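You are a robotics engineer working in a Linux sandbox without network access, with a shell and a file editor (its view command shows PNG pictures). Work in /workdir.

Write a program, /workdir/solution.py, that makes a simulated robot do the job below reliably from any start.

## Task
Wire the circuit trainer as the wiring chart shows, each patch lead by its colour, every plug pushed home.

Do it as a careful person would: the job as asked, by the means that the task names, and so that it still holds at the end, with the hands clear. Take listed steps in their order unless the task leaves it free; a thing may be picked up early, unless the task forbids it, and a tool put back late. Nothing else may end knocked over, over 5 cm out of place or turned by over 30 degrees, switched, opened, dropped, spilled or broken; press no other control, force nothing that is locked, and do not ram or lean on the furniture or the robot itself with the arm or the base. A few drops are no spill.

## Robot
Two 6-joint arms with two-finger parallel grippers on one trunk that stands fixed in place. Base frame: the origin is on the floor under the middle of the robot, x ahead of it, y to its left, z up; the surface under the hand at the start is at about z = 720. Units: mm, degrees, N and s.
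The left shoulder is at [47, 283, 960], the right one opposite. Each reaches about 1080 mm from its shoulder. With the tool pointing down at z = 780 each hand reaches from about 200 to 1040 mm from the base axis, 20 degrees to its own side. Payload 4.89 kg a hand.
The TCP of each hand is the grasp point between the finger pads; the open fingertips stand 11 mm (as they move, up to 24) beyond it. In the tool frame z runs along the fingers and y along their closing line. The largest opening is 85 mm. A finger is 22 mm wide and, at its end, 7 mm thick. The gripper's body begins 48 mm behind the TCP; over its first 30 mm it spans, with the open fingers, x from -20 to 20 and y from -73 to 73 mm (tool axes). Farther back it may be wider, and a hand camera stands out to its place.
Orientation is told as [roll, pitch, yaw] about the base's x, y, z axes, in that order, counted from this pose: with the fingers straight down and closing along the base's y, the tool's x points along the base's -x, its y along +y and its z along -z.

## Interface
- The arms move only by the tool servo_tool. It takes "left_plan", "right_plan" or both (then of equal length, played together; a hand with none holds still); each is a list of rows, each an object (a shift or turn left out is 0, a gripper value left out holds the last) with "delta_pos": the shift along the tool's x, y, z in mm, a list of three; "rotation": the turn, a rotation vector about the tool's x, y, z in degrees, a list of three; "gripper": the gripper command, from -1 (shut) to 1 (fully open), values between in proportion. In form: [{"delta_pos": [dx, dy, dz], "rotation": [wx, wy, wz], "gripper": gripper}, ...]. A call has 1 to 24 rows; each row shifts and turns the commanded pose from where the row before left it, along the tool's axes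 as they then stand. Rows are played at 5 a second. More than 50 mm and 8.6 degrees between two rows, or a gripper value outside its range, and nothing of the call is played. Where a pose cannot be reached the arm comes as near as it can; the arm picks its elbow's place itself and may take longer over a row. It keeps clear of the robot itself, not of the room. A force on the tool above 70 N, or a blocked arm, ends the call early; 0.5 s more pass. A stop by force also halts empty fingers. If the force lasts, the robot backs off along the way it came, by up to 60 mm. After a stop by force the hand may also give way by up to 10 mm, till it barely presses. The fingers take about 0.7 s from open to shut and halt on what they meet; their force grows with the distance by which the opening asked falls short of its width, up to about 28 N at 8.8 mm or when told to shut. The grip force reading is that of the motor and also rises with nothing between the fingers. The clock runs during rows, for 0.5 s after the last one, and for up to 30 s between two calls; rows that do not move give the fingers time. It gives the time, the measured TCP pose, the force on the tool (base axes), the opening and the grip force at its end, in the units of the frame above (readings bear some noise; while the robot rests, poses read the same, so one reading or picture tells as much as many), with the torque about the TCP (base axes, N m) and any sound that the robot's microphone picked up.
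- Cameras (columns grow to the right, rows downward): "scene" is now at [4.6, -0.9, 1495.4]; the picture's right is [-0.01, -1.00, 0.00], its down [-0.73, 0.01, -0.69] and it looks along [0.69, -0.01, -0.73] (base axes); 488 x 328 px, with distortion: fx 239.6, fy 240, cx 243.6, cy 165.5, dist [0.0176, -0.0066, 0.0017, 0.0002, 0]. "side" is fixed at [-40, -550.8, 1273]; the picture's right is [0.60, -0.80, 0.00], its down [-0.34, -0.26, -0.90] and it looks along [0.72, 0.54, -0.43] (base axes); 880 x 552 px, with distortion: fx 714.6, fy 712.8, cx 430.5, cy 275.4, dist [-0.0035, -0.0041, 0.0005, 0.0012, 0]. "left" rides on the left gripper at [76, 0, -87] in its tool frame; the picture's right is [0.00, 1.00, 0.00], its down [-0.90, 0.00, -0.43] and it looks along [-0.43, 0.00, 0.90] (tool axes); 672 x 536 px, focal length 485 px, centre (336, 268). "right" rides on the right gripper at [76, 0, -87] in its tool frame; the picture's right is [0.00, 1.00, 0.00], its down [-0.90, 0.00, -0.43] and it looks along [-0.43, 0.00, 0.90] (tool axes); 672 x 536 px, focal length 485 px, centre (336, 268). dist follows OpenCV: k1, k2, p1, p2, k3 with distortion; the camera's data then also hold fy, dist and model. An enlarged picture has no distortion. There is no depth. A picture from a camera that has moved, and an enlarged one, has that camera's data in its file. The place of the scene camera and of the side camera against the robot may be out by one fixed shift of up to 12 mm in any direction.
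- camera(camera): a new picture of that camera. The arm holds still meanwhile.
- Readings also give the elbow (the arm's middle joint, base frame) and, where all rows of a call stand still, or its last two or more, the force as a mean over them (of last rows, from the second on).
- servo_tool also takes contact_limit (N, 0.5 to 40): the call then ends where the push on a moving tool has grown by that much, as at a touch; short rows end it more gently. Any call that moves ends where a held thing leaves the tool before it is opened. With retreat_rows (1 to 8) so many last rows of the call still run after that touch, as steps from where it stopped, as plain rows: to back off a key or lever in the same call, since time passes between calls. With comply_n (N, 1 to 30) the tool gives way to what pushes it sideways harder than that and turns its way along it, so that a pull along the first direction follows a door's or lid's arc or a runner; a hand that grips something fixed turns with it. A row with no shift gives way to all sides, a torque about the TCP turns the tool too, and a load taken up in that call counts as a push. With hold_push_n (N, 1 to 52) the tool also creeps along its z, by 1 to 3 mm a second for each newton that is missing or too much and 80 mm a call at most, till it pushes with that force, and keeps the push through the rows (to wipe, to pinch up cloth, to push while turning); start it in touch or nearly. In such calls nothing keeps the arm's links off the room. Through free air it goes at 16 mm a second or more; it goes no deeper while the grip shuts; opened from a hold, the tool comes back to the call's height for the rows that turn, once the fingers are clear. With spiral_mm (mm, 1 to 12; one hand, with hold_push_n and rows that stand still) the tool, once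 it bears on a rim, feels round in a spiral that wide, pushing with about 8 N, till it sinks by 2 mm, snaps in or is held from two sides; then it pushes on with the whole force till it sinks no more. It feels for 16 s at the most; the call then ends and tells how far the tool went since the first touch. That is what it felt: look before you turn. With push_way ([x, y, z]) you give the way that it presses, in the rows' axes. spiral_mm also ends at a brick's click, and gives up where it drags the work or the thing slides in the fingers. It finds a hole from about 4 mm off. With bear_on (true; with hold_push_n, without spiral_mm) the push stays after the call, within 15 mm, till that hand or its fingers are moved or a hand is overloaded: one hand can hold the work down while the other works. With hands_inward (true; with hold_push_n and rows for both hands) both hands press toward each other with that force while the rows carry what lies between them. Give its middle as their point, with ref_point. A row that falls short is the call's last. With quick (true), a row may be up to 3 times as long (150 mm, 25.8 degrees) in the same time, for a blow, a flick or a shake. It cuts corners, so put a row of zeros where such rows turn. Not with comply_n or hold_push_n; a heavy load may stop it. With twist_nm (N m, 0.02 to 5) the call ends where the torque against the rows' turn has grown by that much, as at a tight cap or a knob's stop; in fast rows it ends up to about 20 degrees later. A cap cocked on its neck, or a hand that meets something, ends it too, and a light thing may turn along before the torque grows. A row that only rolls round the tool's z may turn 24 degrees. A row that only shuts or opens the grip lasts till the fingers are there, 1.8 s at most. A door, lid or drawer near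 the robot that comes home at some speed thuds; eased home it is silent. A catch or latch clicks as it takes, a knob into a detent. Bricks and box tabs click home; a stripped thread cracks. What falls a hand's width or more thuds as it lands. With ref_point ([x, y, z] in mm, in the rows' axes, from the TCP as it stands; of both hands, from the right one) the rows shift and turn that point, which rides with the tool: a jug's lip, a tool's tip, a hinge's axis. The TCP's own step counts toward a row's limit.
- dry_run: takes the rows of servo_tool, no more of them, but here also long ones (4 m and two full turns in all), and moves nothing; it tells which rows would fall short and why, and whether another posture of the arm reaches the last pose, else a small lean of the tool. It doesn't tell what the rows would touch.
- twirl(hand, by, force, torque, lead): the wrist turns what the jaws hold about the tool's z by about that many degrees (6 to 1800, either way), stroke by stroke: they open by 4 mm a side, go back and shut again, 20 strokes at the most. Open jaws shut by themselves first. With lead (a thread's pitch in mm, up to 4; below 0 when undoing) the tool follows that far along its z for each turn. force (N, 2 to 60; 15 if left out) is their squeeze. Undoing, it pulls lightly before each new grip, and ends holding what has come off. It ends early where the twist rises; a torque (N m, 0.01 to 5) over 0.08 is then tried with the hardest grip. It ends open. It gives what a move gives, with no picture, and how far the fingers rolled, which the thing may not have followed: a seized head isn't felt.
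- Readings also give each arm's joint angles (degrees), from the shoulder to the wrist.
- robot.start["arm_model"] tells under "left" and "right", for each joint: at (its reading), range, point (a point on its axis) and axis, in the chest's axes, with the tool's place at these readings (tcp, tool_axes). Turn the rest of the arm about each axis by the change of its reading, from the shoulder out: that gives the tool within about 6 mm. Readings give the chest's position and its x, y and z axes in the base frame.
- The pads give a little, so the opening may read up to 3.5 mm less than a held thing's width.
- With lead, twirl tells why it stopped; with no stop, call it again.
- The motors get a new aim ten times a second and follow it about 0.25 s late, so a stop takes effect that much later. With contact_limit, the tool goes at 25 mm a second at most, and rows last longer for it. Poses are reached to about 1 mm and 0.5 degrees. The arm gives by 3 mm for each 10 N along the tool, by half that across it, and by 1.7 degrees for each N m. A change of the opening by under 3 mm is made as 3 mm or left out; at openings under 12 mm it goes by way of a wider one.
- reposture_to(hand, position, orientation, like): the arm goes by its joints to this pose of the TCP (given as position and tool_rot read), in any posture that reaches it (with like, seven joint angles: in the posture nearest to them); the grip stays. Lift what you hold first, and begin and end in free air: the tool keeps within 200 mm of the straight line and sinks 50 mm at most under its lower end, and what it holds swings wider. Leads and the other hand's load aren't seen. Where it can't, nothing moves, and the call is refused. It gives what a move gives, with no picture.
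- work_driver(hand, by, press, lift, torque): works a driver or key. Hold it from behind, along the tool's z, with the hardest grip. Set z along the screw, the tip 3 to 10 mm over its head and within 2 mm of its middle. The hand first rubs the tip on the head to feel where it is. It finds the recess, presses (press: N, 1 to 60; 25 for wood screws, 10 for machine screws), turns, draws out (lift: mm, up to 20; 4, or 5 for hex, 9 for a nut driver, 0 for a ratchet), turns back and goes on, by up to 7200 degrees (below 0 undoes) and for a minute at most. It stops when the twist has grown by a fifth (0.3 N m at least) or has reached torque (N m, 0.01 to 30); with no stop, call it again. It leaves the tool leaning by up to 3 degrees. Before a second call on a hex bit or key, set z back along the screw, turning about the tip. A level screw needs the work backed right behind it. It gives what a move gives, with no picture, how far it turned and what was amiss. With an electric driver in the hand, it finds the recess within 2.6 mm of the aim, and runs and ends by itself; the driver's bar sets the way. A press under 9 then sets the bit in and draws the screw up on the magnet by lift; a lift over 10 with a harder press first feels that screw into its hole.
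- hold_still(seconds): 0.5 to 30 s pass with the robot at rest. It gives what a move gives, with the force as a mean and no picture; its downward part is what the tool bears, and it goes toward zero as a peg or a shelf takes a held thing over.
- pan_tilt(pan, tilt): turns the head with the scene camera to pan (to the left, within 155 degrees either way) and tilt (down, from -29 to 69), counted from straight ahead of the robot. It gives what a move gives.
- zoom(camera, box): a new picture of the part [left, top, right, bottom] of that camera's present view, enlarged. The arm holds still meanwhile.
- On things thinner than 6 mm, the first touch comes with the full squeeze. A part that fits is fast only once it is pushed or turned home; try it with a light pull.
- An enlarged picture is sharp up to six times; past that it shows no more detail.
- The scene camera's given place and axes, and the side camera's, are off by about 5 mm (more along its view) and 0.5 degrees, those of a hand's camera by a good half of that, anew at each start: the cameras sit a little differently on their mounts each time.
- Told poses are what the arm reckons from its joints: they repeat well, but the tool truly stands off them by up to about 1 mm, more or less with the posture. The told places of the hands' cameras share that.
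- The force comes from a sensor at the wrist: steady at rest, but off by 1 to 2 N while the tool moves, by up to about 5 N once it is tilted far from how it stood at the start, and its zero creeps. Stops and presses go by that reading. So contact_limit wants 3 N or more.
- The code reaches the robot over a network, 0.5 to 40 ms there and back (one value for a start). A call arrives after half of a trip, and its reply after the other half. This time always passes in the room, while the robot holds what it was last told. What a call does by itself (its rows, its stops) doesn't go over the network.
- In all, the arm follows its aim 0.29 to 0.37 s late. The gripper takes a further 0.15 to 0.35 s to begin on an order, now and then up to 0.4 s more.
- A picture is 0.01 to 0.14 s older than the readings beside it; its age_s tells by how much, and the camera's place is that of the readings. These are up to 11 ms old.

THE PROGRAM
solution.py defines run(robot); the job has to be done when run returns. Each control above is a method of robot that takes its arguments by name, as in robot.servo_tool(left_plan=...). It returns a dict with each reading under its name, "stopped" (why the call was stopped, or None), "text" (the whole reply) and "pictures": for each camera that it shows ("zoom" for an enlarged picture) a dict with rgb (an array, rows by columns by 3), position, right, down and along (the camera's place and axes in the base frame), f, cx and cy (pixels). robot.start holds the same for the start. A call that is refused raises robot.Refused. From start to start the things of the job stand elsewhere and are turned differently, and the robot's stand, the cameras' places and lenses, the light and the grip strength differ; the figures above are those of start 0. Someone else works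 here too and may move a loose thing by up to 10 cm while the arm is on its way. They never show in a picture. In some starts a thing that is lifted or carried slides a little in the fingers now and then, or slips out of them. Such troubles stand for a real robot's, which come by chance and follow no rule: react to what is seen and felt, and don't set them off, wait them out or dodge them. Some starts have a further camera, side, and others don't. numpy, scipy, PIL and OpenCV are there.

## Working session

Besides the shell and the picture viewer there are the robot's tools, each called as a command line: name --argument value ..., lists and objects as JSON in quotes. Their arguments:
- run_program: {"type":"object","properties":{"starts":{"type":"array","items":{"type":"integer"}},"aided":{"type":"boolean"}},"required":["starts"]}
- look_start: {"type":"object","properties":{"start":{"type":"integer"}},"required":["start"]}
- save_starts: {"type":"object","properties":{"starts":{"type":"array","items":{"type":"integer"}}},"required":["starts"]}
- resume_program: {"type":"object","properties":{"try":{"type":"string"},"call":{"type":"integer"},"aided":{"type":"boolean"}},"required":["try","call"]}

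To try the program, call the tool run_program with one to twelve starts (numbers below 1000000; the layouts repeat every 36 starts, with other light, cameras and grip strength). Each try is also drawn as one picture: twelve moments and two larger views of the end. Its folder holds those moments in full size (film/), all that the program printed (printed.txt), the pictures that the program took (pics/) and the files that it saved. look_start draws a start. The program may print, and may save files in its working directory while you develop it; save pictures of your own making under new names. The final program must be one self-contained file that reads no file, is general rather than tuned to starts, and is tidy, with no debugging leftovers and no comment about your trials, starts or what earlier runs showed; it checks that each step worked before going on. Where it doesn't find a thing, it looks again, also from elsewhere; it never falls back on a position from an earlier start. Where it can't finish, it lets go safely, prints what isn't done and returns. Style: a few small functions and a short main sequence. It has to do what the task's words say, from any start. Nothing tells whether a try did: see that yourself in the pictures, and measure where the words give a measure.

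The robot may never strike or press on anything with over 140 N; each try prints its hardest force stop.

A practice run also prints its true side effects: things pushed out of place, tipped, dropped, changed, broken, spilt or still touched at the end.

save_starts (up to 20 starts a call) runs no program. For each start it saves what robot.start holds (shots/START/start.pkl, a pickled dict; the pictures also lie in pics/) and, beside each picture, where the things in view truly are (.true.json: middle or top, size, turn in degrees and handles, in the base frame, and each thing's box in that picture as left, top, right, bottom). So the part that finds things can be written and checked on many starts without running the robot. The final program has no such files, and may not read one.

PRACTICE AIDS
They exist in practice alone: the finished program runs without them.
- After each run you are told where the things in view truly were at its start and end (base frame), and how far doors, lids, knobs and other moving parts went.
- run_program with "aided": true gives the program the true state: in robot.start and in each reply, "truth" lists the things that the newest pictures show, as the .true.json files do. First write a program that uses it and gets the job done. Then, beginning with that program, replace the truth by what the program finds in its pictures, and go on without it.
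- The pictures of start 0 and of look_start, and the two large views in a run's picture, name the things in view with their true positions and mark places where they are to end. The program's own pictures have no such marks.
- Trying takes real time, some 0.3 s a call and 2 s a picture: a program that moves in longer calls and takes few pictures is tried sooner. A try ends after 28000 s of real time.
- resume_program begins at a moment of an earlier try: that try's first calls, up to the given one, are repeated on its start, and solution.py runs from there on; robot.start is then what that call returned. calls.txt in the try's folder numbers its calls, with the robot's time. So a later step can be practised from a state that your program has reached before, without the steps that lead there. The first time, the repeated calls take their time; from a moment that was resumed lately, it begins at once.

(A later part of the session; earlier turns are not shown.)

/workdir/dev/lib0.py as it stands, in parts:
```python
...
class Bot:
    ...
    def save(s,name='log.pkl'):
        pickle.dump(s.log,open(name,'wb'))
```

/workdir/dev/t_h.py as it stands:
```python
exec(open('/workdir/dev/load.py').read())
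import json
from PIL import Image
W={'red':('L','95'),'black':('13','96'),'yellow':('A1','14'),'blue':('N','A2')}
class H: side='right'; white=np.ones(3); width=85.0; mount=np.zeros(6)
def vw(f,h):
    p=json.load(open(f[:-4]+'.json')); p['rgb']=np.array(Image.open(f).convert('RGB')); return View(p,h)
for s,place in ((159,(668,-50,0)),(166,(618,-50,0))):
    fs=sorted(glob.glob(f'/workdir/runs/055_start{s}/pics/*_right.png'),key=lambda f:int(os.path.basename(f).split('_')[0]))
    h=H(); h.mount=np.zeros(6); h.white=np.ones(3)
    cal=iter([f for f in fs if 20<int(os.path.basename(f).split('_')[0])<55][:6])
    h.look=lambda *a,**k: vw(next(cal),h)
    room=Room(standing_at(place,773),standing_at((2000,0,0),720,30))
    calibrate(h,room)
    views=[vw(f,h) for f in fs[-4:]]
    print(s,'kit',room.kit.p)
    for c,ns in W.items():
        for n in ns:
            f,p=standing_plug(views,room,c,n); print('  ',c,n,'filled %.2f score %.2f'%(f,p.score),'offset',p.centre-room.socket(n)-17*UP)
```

run_program --starts '[167,168,170,171,172,173,174,175,176,177,178,179]'

```text
start 167: the program ran to its end; ended at 1413 s after 831 calls; force stops 0; side effects: none; picture: runs/062_start167/film.png
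truly, at the start (base frame, mm): red patch lead middle [547.0, 366.0, 731.0]; red patch plug middle [633.0, 369.0, 726.0], turned -91.0 degrees; red patch plug middle [617.0, 281.0, 757.0], turned -89.0 degrees; black patch lead middle [725.0, 281.0, 733.0]; black patch plug middle [644.0, 250.0, 735.0], turned 16.0 degrees; black patch plug middle [670.0, 178.0, 735.0], turned 53.0 degrees; yellow patch lead middle [612.0, -269.0, 750.0]; yellow patch plug middle [666.0, -211.0, 735.0], turned -44.0 degrees; yellow patch plug middle [669.0, -255.0, 735.0], turned -90.0 degrees; blue patch lead middle [611.0, -320.0, 751.0]; blue patch plug middle [638.0, -381.0, 735.0], turned -90.0 degrees; blue patch plug middle [655.0, -416.0, 726.0], turned -103.0 degrees; circuit trainer middle [566.0, -10.0, 778.0], turned -89.0 degrees; trainer kit board middle [511.0, -11.0, 733.0], turned -89.0 degrees; wiring chart middle [812.0, 30.0, 853.0], turned -90.0 degrees
truly, at the end (base frame, mm): red patch lead middle [597.0, 147.0, 768.0]; red patch plug middle [547.0, 45.0, 783.0], turned 115.0 degrees; red patch plug middle [546.0, 115.0, 783.0], turned -146.0 degrees; black patch lead middle [452.0, 30.0, 767.0]; black patch plug middle [503.0, 45.0, 783.0], turned -97.0 degrees; black patch plug middle [549.0, -70.0, 783.0], turned -146.0 degrees; yellow patch lead middle [528.0, -127.0, 787.0]; yellow patch plug middle [505.0, -70.0, 783.0], turned -87.0 degrees; yellow patch plug middle [550.0, -135.0, 783.0], turned 157.0 degrees; blue patch lead middle [514.0, -29.0, 786.0]; blue patch plug middle [502.0, 115.0, 783.0], turned -73.0 degrees; blue patch plug middle [506.0, -135.0, 783.0], turned -86.0 degrees
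All leads are wired.

start 168: the program ran to its end; ended at 1510 s after 921 calls; force stops 0; side effects: none; picture: runs/062_start168/film.png
truly, at the start (base frame, mm): red patch lead middle [551.0, 365.0, 735.0]; red patch plug middle [632.0, 426.0, 728.0], turned 64.0 degrees; red patch plug middle [647.0, 337.0, 757.0], turned -86.0 degrees; black patch lead middle [670.0, 271.0, 745.0]; black patch plug middle [679.0, 301.0, 735.0], turned -9.0 degrees; black patch plug middle [752.0, 251.0, 726.0], turned 10.0 degrees; yellow patch lead middle [648.0, -150.0, 738.0]; yellow patch plug middle [710.0, -147.0, 735.0], turned -19.0 degrees; yellow patch plug middle [654.0, -212.0, 735.0], turned -19.0 degrees; blue patch lead middle [667.0, -319.0, 732.0]; blue patch plug middle [687.0, -242.0, 757.0], turned -86.0 degrees; blue patch plug middle [716.0, -285.0, 735.0], turned -178.0 degrees; circuit trainer middle [612.0, 44.0, 778.0], turned -86.0 degrees; trainer kit board middle [558.0, 40.0, 733.0], turned -86.0 degrees
truly, at the end (base frame, mm): red patch lead middle [645.0, 186.0, 774.0]; red patch plug middle [591.0, 98.0, 783.0], turned 111.0 degrees; red patch plug middle [586.0, 168.0, 783.0], turned -157.0 degrees; black patch lead middle [552.0, 98.0, 786.0]; black patch plug middle [598.0, -17.0, 783.0], turned -145.0 degrees; black patch plug middle [547.0, 95.0, 783.0], turned -76.0 degrees; yellow patch lead middle [620.0, -65.0, 801.0]; yellow patch plug middle [555.0, -20.0, 783.0], turned -115.0 degrees; yellow patch plug middle [603.0, -81.0, 783.0], turned -171.0 degrees; blue patch lead middle [511.0, 40.0, 785.0]; blue patch plug middle [559.0, -84.0, 783.0], turned -97.0 degrees; blue patch plug middle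 [542.0, 165.0, 783.0], turned -99.0 degrees
Trying again: the plug did not go home in socket 95
Trying again: the plug did not go home in socket 14
All leads are wired.

start 170: the program ran to its end; ended at 1342 s after 820 calls; force stops 0; side effects: none; picture: runs/062_start170/film.png
truly, at the start (base frame, mm): red patch lead middle [469.0, 294.0, 735.0]; red patch plug middle [550.0, 354.0, 735.0], turned 7.0 degrees; red patch plug middle [580.0, 276.0, 757.0], turned -92.0 degrees; black patch lead middle [703.0, 171.0, 766.0]; black patch plug middle [623.0, 215.0, 735.0], turned -27.0 degrees; black patch plug middle [643.0, 135.0, 730.0], turned 5.0 degrees; yellow patch lead middle [531.0, -249.0, 752.0]; yellow patch plug middle [602.0, -213.0, 735.0], turned 42.0 degrees; yellow patch plug middle [603.0, -258.0, 735.0], turned -88.0 degrees; blue patch lead middle [450.0, -343.0, 734.0]; blue patch plug middle [558.0, -304.0, 757.0], turned -92.0 degrees; blue patch plug middle [481.0, -462.0, 726.0], turned -139.0 degrees; circuit trainer middle [514.0, -12.0, 778.0], turned -92.0 degrees; wiring chart middle [796.0, 12.0, 853.0], turned -91.0 degrees; trainer kit board middle [459.0, -10.0, 733.0], turned -92.0 degrees
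truly, at the end (base frame, mm): red patch lead middle [488.0, 147.0, 772.0]; red patch plug middle [501.0, 114.0, 783.0], turned -158.0 degrees; red patch plug middle [499.0, 44.0, 783.0], turned -81.0 degrees; black patch lead middle [440.0, 34.0, 766.0]; black patch plug middle [494.0, -71.0, 783.0], turned 121.0 degrees; black patch plug middle [455.0, 46.0, 783.0], turned -111.0 degrees; yellow patch lead middle [436.0, -161.0, 767.0]; yellow patch plug middle [492.0, -136.0, 783.0], turned -35.0 degrees; yellow patch plug middle [450.0, -69.0, 783.0], turned -100.0 degrees; blue patch lead middle [468.0, -23.0, 784.0]; blue patch plug middle [457.0, 116.0, 783.0], turned -108.0 degrees; blue patch plug middle [448.0, -134.0, 783.0], turned -75.0 degrees
Trying again: the left hand did not arrive (stopped in row 2 (left hand): the held thing left the tool; the commanded pose is now the measured one)
Trying again: the right hand did not arrive (out of reach)
All leads are wired.

start 171: the program ran to its end; ended at 1589 s after 987 calls; force stops 0; side effects: none; picture: runs/062_start171/film.png
truly, at the start (base frame, mm): red patch lead middle [754.0, 362.0, 733.0]; red patch plug middle [673.0, 349.0, 726.0], turned 60.0 degrees; red patch plug middle [685.0, 288.0, 758.0], turned 104.0 degrees; black patch lead middle [695.0, 153.0, 742.0]; black patch plug middle [740.0, 154.0, 729.0], turned -68.0 degrees; black patch plug middle [766.0, 124.0, 726.0], turned 87.0 degrees; yellow patch lead middle [574.0, -267.0, 737.0]; yellow patch plug middle [673.0, -245.0, 757.0], turned -90.0 degrees; yellow patch plug middle [673.0, -290.0, 757.0], turned -90.0 degrees; blue patch lead middle [663.0, -457.0, 732.0]; blue patch plug middle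 [709.0, -357.0, 735.0], turned -136.0 degrees; blue patch plug middle [698.0, -431.0, 729.0], turned 143.0 degrees; circuit trainer middle [618.0, -50.0, 778.0], turned -90.0 degrees; trainer kit board middle [563.0, -50.0, 733.0], turned -90.0 degrees
truly, at the end (base frame, mm): red patch lead middle [589.0, 96.0, 769.0]; red patch plug middle [602.0, 6.0, 783.0], turned -89.0 degrees; red patch plug middle [602.0, 75.0, 783.0], turned -144.0 degrees; black patch lead middle [602.0, 6.0, 793.0]; black patch plug middle [602.0, -109.0, 783.0], turned 152.0 degrees; black patch plug middle [558.0, 6.0, 783.0], turned -72.0 degrees; yellow patch lead middle [505.0, -171.0, 770.0]; yellow patch plug middle [601.0, -174.0, 783.0], turned -149.0 degrees; yellow patch plug middle [558.0, -109.0, 783.0], turned -89.0 degrees; blue patch lead middle [570.0, -88.0, 791.0]; blue patch plug middle [558.0, -174.0, 783.0], turned -86.0 degrees; blue patch plug middle [558.0, 76.0, 783.0], turned -41.0 degrees
Trying again: the fingers did not close on the plug
Trying again: the fingers did not close on the plug
All leads are wired.

start 172: the program ran to its end; ended at 1584 s after 958 calls; force stops 0; side effects: none; picture: runs/062_start172/film.png
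truly, at the start (base frame, mm): red patch lead middle [586.0, 322.0, 737.0]; red patch plug middle [685.0, 343.0, 757.0], turned -91.0 degrees; red patch plug middle [684.0, 298.0, 757.0], turned -91.0 degrees; black patch lead middle [689.0, 218.0, 751.0]; black patch plug middle [715.0, 214.0, 735.0], turned 159.0 degrees; black patch plug middle [756.0, 179.0, 729.0], turned 11.0 degrees; yellow patch lead middle [672.0, -215.0, 749.0]; yellow patch plug middle [763.0, -199.0, 726.0], turned -30.0 degrees; yellow patch plug middle [762.0, -247.0, 726.0], turned -48.0 degrees; blue patch lead middle [696.0, -368.0, 733.0]; blue patch plug middle [708.0, -306.0, 735.0], turned 134.0 degrees; blue patch plug middle [694.0, -415.0, 726.0], turned -13.0 degrees; circuit trainer middle [623.0, 9.0, 778.0], turned -91.0 degrees; trainer kit board middle [568.0, 10.0, 733.0], turned -91.0 degrees; wiring chart middle [907.0, 84.0, 853.0], turned -87.0 degrees
truly, at the end (base frame, mm): red patch lead middle [525.0, 122.0, 776.0]; red patch plug middle [608.0, 134.0, 783.0], turned -137.0 degrees; red patch plug middle [606.0, 64.0, 783.0], turned -83.0 degrees; black patch lead middle [563.0, 15.0, 780.0]; black patch plug middle [604.0, -51.0, 783.0], turned -160.0 degrees; black patch plug middle [562.0, 65.0, 783.0], turned -79.0 degrees; yellow patch lead middle [595.0, -122.0, 777.0]; yellow patch plug middle [603.0, -116.0, 783.0], turned 179.0 degrees; yellow patch plug middle [560.0, -50.0, 783.0], turned -71.0 degrees; blue patch lead middle [533.0, 3.0, 791.0]; blue patch plug middle [564.0, 135.0, 783.0], turned -61.0 degrees; blue patch plug middle [559.0, -114.0, 783.0], turned -89.0 degrees
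Trying again: the fingers did not close on the plug
All leads are wired.

start 173: the program ran to its end; ended at 1612 s after 1011 calls; force stops 0; side effects: none; picture: runs/062_start173/film.png
truly, at the start (base frame, mm): red patch lead middle [486.0, 337.0, 732.0]; red patch plug middle [583.0, 393.0, 726.0], turned 66.0 degrees; red patch plug middle [570.0, 281.0, 757.0], turned -91.0 degrees; black patch lead middle [543.0, 213.0, 749.0]; black patch plug middle [623.0, 252.0, 735.0], turned -22.0 degrees; black patch plug middle [628.0, 162.0, 734.0], turned 16.0 degrees; yellow patch lead middle [564.0, -191.0, 762.0]; yellow patch plug middle [608.0, -213.0, 735.0], turned -91.0 degrees; yellow patch plug middle [597.0, -246.0, 735.0], turned 175.0 degrees; blue patch lead middle [514.0, -358.0, 742.0]; blue patch plug middle [564.0, -298.0, 757.0], turned -91.0 degrees; blue patch plug middle [603.0, -387.0, 726.0], turned -99.0 degrees; circuit trainer middle [512.0, -8.0, 778.0], turned -91.0 degrees; wiring chart middle [790.0, -38.0, 853.0], turned -90.0 degrees; trainer kit board middle [457.0, -7.0, 733.0], turned -91.0 degrees
truly, at the end (base frame, mm): red patch lead middle [425.0, 111.0, 773.0]; red patch plug middle [496.0, 117.0, 783.0], turned -157.0 degrees; red patch plug middle [495.0, 47.0, 783.0], turned -74.0 degrees; black patch lead middle [495.0, 27.0, 781.0]; black patch plug middle [451.0, 48.0, 783.0], turned -96.0 degrees; black patch plug middle [493.0, -67.0, 783.0], turned 38.0 degrees; yellow patch lead middle [490.0, -77.0, 791.0]; yellow patch plug middle [493.0, -133.0, 783.0], turned 158.0 degrees; yellow patch plug middle [450.0, -67.0, 783.0], turned -115.0 degrees; blue patch lead middle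 [394.0, 9.0, 768.0]; blue patch plug middle [449.0, -132.0, 783.0], turned -104.0 degrees; blue patch plug middle [452.0, 118.0, 783.0], turned -146.0 degrees
Trying again: the fingers did not close on the plug
All leads are wired.

start 174: the program ran to its end; ended at 1744 s after 1139 calls; force stops 1, the hardest at 70 N; side effects: none; picture: runs/062_start174/film.png
truly, at the start (base frame, mm): red patch lead middle [557.0, 383.0, 731.0]; red patch plug middle [606.0, 384.0, 730.0], turned 61.0 degrees; red patch plug middle [573.0, 290.0, 757.0], turned -90.0 degrees; black patch lead middle [649.0, 213.0, 734.0]; black patch plug middle [613.0, 223.0, 735.0], turned 21.0 degrees; black patch plug middle [650.0, 142.0, 728.0], turned 0.0 degrees; yellow patch lead middle [544.0, -240.0, 742.0]; yellow patch plug middle [573.0, -195.0, 757.0], turned -90.0 degrees; yellow patch plug middle [603.0, -236.0, 735.0], turned 15.0 degrees; blue patch lead middle [509.0, -293.0, 756.0]; blue patch plug middle [618.0, -305.0, 735.0], turned 4.0 degrees; blue patch plug middle [573.0, -335.0, 757.0], turned -90.0 degrees; circuit trainer middle [518.0, 0.0, 778.0], turned -90.0 degrees; trainer kit board middle [463.0, 0.0, 733.0], turned -90.0 degrees; wiring chart middle [809.0, 5.0, 853.0], turned -89.0 degrees
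truly, at the end (base frame, mm): red patch lead middle [480.0, 91.0, 782.0]; red patch plug middle [501.0, 125.0, 783.0], turned -174.0 degrees; red patch plug middle [500.0, 55.0, 783.0], turned -58.0 degrees; black patch lead middle [510.0, 13.0, 789.0]; black patch plug middle [501.0, -60.0, 783.0], turned -132.0 degrees; black patch plug middle [457.0, 55.0, 783.0], turned -47.0 degrees; yellow patch lead middle [442.0, -117.0, 782.0]; yellow patch plug middle [500.0, -125.0, 783.0], turned -32.0 degrees; yellow patch plug middle [457.0, -60.0, 783.0], turned 157.0 degrees; blue patch lead middle [485.0, -45.0, 791.0]; blue patch plug middle [457.0, 125.0, 783.0], turned 22.0 degrees; blue patch plug middle [457.0, -125.0, 783.0], turned -97.0 degrees
Trying again: the fingers did not close on the plug
Trying again: the fingers met something on their way to the plug
Trying again: the fingers did not close on the plug
All leads are wired.

start 175: the program ran to its end; ended at 1293 s after 776 calls; force stops 0; side effects: none; picture: runs/062_start175/film.png
truly, at the start (base frame, mm): red patch lead middle [512.0, 351.0, 735.0]; red patch plug middle [592.0, 411.0, 735.0], turned 12.0 degrees; red patch plug middle [623.0, 340.0, 757.0], turned -90.0 degrees; black patch lead middle [604.0, 268.0, 747.0]; black patch plug middle [691.0, 306.0, 728.0], turned -12.0 degrees; black patch plug middle [688.0, 255.0, 730.0], turned -55.0 degrees; yellow patch lead middle [524.0, -168.0, 737.0]; yellow patch plug middle [623.0, -145.0, 757.0], turned -90.0 degrees; yellow patch plug middle [623.0, -190.0, 757.0], turned -90.0 degrees; blue patch lead middle [572.0, -277.0, 738.0]; blue patch plug middle [660.0, -248.0, 735.0], turned -57.0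 degrees; blue patch plug middle [662.0, -353.0, 726.0], turned -34.0 degrees; circuit trainer middle [568.0, 50.0, 778.0], turned -90.0 degrees; trainer kit board middle [513.0, 50.0, 733.0], turned -90.0 degrees; wiring chart middle [842.0, 77.0, 853.0], turned -88.0 degrees
truly, at the end (base frame, mm): red patch lead middle [614.0, 185.0, 761.0]; red patch plug middle [550.0, 105.0, 783.0], turned 102.0 degrees; red patch plug middle [550.0, 175.0, 783.0], turned -155.0 degrees; black patch lead middle [502.0, 105.0, 780.0]; black patch plug middle [506.0, 105.0, 783.0], turned -102.0 degrees; black patch plug middle [550.0, -10.0, 783.0], turned -134.0 degrees; yellow patch lead middle [453.0, -68.0, 768.0]; yellow patch plug middle [551.0, -75.0, 783.0], turned -146.0 degrees; yellow patch plug middle [506.0, -10.0, 783.0], turned -94.0 degrees; blue patch lead middle [516.0, 11.0, 785.0]; blue patch plug middle [507.0, 175.0, 783.0], turned -8.0 degrees; blue patch plug middle [507.0, -75.0, 783.0], turned -87.0 degrees
Trying again: the left hand did not arrive (out of reach)
All leads are wired.

start 176: the program ran to its end; ended at 1612 s after 952 calls; force stops 0; side effects: none; picture: runs/062_start176/film.png
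truly, at the start (base frame, mm): red patch lead middle [460.0, 428.0, 735.0]; red patch plug middle [562.0, 506.0, 726.0], turned 13.0 degrees; red patch plug middle [547.0, 369.0, 735.0], turned 3.0 degrees; black patch lead middle [551.0, 335.0, 738.0]; black patch plug middle [648.0, 324.0, 726.0], turned 42.0 degrees; black patch plug middle [573.0, 295.0, 757.0], turned -90.0 degrees; yellow patch lead middle [474.0, -118.0, 737.0]; yellow patch plug middle [573.0, -95.0, 757.0], turned -90.0 degrees; yellow patch plug middle [573.0, -140.0, 757.0], turned -90.0 degrees; blue patch lead middle [538.0, -284.0, 731.0]; blue patch plug middle [573.0, -190.0, 757.0], turned -90.0 degrees; blue patch plug middle [614.0, -281.0, 726.0], turned 121.0 degrees; circuit trainer middle [518.0, 100.0, 778.0], turned -90.0 degrees; wiring chart middle [795.0, 4.0, 853.0], turned -104.0 degrees; trainer kit board middle [463.0, 100.0, 733.0], turned -90.0 degrees
truly, at the end (base frame, mm): red patch lead middle [492.0, 198.0, 795.0]; red patch plug middle [501.0, 225.0, 783.0], turned -152.0 degrees; red patch plug middle [501.0, 155.0, 783.0], turned -106.0 degrees; black patch lead middle [450.0, 160.0, 772.0]; black patch plug middle [501.0, 40.0, 783.0], turned 139.0 degrees; black patch plug middle [457.0, 155.0, 783.0], turned -89.0 degrees; yellow patch lead middle [401.0, -17.0, 767.0]; yellow patch plug middle [501.0, -25.0, 783.0], turned -142.0 degrees; yellow patch plug middle [457.0, 40.0, 783.0], turned -94.0 degrees; blue patch lead middle [424.0, 83.0, 787.0]; blue patch plug middle [457.0, 225.0, 783.0], turned -95.0 degrees; blue patch plug middle [457.0, -25.0, 783.0], turned -65.0 degrees
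Trying again: the plug did not go home in socket L
All leads are wired.

start 177: the program ran to its end; ended at 1488 s after 866 calls; force stops 0; side effects: none; picture: runs/062_start177/film.png
truly, at the start (base frame, mm): red patch lead middle [543.0, 273.0, 737.0]; red patch plug middle [642.0, 289.0, 757.0], turned -94.0 degrees; red patch plug middle [639.0, 244.0, 757.0], turned -94.0 degrees; black patch lead middle [623.0, 151.0, 740.0]; black patch plug middle [722.0, 148.0, 726.0], turned -16.0 degrees; black patch plug middle [690.0, 66.0, 733.0], turned 5.0 degrees; yellow patch lead middle [542.0, -294.0, 742.0]; yellow patch plug middle [608.0, -240.0, 757.0], turned -94.0 degrees; yellow patch plug middle [649.0, -284.0, 736.0], turned -9.0 degrees; blue patch lead middle [536.0, -427.0, 731.0]; blue patch plug middle [602.0, -335.0, 757.0], turned -94.0 degrees; blue patch plug middle [592.0, -452.0, 726.0], turned 126.0 degrees; circuit trainer middle [566.0, -42.0, 778.0], turned -94.0 degrees; trainer kit board middle [511.0, -38.0, 733.0], turned -94.0 degrees; wiring chart middle [858.0, -50.0, 853.0], turned -90.0 degrees
truly, at the end (base frame, mm): red patch lead middle [474.0, 51.0, 768.0]; red patch plug middle [556.0, 84.0, 783.0], turned -34.0 degrees; red patch plug middle [552.0, 14.0, 783.0], turned -70.0 degrees; black patch lead middle [513.0, 23.0, 782.0]; black patch plug middle [544.0, -101.0, 783.0], turned -150.0 degrees; yellow patch lead middle [523.0, -180.0, 767.0]; yellow patch plug middle [540.0, -166.0, 783.0], turned -33.0 degrees; yellow patch plug middle [501.0, -98.0, 783.0], turned -168.0 degrees; blue patch lead middle [427.0, -44.0, 780.0]; blue patch plug middle [513.0, 87.0, 783.0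], turned -60.0 degrees; blue patch plug middle [496.0, -163.0, 783.0], turned -83.0 degrees
Trying again: the plug did not go home in socket L
All leads are wired.

start 178: the program ran to its end; ended at 1486 s after 897 calls; force stops 0; side effects: none; picture: runs/062_start178/film.png
truly, at the start (base frame, mm): red patch lead middle [627.0, 272.0, 735.0]; red patch plug middle [706.0, 330.0, 735.0], turned 71.0 degrees; red patch plug middle [724.0, 249.0, 757.0], turned -92.0 degrees; black patch lead middle [862.0, 224.0, 744.0]; black patch plug middle [773.0, 195.0, 735.0], turned -166.0 degrees; black patch plug middle [810.0, 141.0, 726.0], turned -167.0 degrees; yellow patch lead middle [657.0, -226.0, 763.0]; yellow patch plug middle [765.0, -242.0, 735.0], turned 47.0 degrees; yellow patch plug middle [708.0, -281.0, 757.0], turned -91.0 degrees; blue patch lead middle [803.0, -380.0, 733.0]; blue patch plug middle [737.0, -312.0, 735.0], turned -22.0 degrees; blue patch plug middle [684.0, -414.0, 734.0], turned -65.0 degrees; circuit trainer middle [660.0, -39.0, 778.0], turned -92.0 degrees; trainer kit board middle [605.0, -38.0, 733.0], turned -92.0 degrees
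truly, at the end (base frame, mm): red patch lead middle [576.0, 104.0, 776.0]; red patch plug middle [644.0, 16.0, 783.0], turned -105.0 degrees; red patch plug middle [646.0, 86.0, 783.0], turned -151.0 degrees; black patch lead middle [536.0, -17.0, 760.0]; black patch plug middle [600.0, 18.0, 783.0], turned -89.0 degrees; black patch plug middle [641.0, -99.0, 783.0], turned -136.0 degrees; yellow patch lead middle [579.0, -114.0, 782.0]; yellow patch plug middle [639.0, -164.0, 783.0], turned -157.0 degrees; yellow patch plug middle [597.0, -97.0, 783.0], turned -88.0 degrees; blue patch lead middle [598.0, -25.0, 785.0]; blue patch plug middle [602.0, 88.0, 783.0], turned -101.0 degrees; blue patch plug middle [595.0, -162.0, 783.0], turned -84.0 degrees
All leads are wired.

start 179: the program ran to its end; ended at 1770 s after 1118 calls; force stops 0; side effects: none; picture: runs/062_start179/film.png
truly, at the start (base frame, mm): red patch lead middle [744.0, 340.0, 749.0]; red patch plug middle [773.0, 385.0, 757.0], turned -90.0 degrees; red patch plug middle [806.0, 338.0, 735.0], turned -2.0 degrees; black patch lead middle [767.0, 286.0, 748.0]; black patch plug middle [842.0, 316.0, 730.0], turned 31.0 degrees; black patch plug middle [813.0, 249.0, 735.0], turned -40.0 degrees; yellow patch lead middle [734.0, -191.0, 752.0]; yellow patch plug middle [814.0, -164.0, 735.0], turned 1.0 degrees; yellow patch plug middle [822.0, -220.0, 735.0], turned 25.0 degrees; blue patch lead middle [709.0, -283.0, 741.0]; blue patch plug middle [773.0, -240.0, 757.0], turned -93.0 degrees; blue patch plug middle [820.0, -268.0, 735.0], turned -20.0 degrees; circuit trainer middle [718.0, 50.0, 778.0], turned -90.0 degrees; trainer kit board middle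 [663.0, 50.0, 733.0], turned -90.0 degrees
truly, at the end (base frame, mm): red patch lead middle [687.0, 145.0, 789.0]; red patch plug middle [700.0, 175.0, 783.0], turned -148.0 degrees; red patch plug middle [700.0, 105.0, 783.0], turned 61.0 degrees; black patch lead middle [685.0, 64.0, 804.0]; black patch plug middle [656.0, 105.0, 783.0], turned -80.0 degrees; black patch plug middle [700.0, -10.0, 783.0], turned -136.0 degrees; yellow patch lead middle [672.0, -46.0, 796.0]; yellow patch plug middle [700.0, -75.0, 783.0], turned -47.0 degrees; yellow patch plug middle [656.0, -10.0, 783.0], turned -129.0 degrees; blue patch lead middle [625.0, 72.0, 765.0]; blue patch plug middle [656.0, -75.0, 783.0], turned -103.0 degrees; blue patch plug middle [656.0, 175.0, 783.0], turned 171.0 degrees
Trying again: the fingers did not close on the plug
All leads are wired.
```

```bash
cd /workdir && sed -e 's/((159,(668,-50,0)),(166,(618,-50,0)))/((177,(566,-42,-4)),)/' -e 's/055_start/062_start/' dev/t_h.py > dev/t_h2.py && python3 dev/t_h2.py; python3 - <<'EOF'
import glob,os
from PIL import Image
fs=sorted(glob.glob('runs/062_start177/pics/*.png'),key=lambda f:int(os.path.basename(f).split('_')[0]))[-4:]
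ims=[Image.open(f).convert('RGB') for f in fs]
w,h=ims[0].size
M=Image.new('RGB',(2*w,2*h))
for i,im in enumerate(ims): M.paste(im,((i%2)*w,(i//2)*h))
M.save('dev/end177.png')
EOF
cmp solution.py runs/062_start177/solution.py && cmp solution.py runs/055_start154/solution.py && echo "solution.py is the tested file"; grep -l "left the tool" runs/055_*/printed.txt runs/062_*/printed.txt; cat runs/055_*/printed.txt runs/062_*/printed.txt | cut -c1-52 | sort | uniq -c | sort -rn; grep -l Trying runs/055_*/printed.txt runs/062_*/printed.txt | wc -l
```

```text
177 kit [566.35 -42.17 773.77]
   red L filled 1.00 score 0.77 offset [ 0.08 -0.47 -2.15]
   red 95 filled 1.00 score 0.94 offset [ 0.03 -0.07 -1.75]
   black 13 filled 0.90 score 0.84 offset [ 0.48  0.51 -1.98]
   black 96 filled 0.83 score 0.84 offset [-0.48  0.1  -2.95]
   yellow A1 filled 0.96 score 0.82 offset [-0.28  0.52 -0.4 ]
   yellow 14 filled 0.93 score 0.84 offset [ 0.08  0.31 -1.56]
   blue N filled 1.00 score 0.81 offset [ 0.65 -0.21 -2.07]
   blue A2 filled 1.00 score 0.78 offset [ 0.12 -0.25 -0.61]
solution.py is the tested file
runs/055_start155/printed.txt
runs/055_start157/printed.txt
runs/055_start159/printed.txt
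runs/055_start166/printed.txt
runs/062_start170/printed.txt
     24 All leads are wired.
      9 Trying again: the fingers did not close on the plug
      5 Trying again: the fingers met something on their way
      4 Trying again: the left hand did not arrive (stopped 
      2 Trying again: the plug did not go home in socket L
      2 Trying again: the plug did not go home in socket 96
      2 Trying again: the plug did not go home in socket 14
      2 Trying again: the pin did not find socket A1
      1 Trying again: the right hand was stopped in row 5 (r
      1 Trying again: the right hand did not arrive (stopped
      1 Trying again: the right hand did not arrive (out of 
      1 Trying again: the plug did not go home in socket N
      1 Trying again: the plug did not go home in socket A1
      1 Trying again: the plug did not go home in socket 95
      1 Trying again: the plug did not go home in socket 13
      1 Trying again: the left hand did not arrive (out of r
21
```

View /workdir/dev/end177.png

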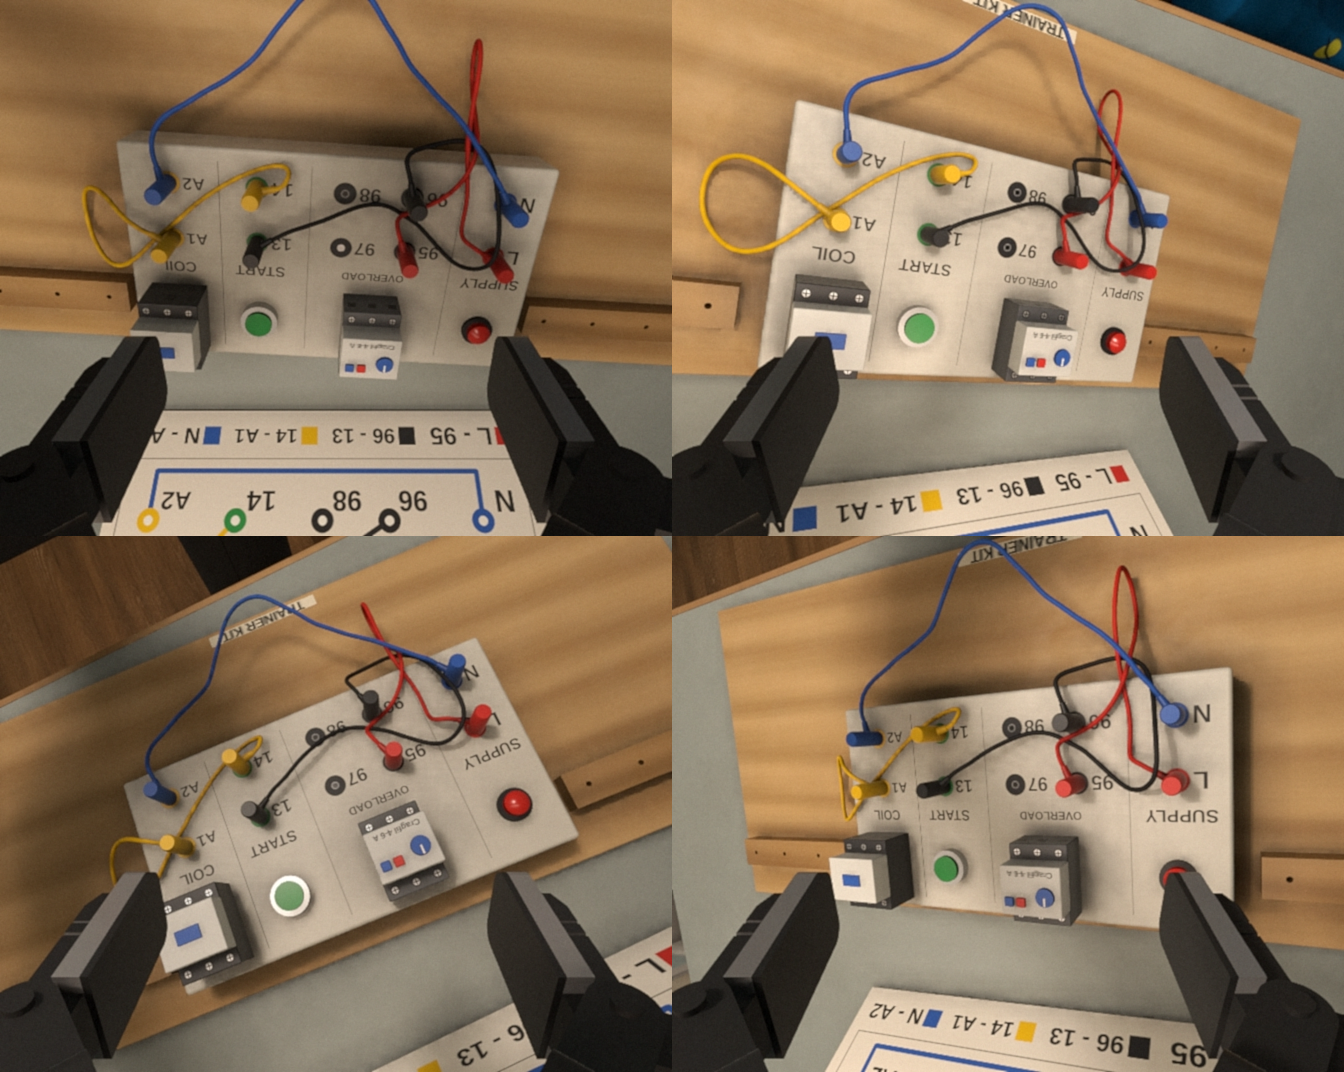

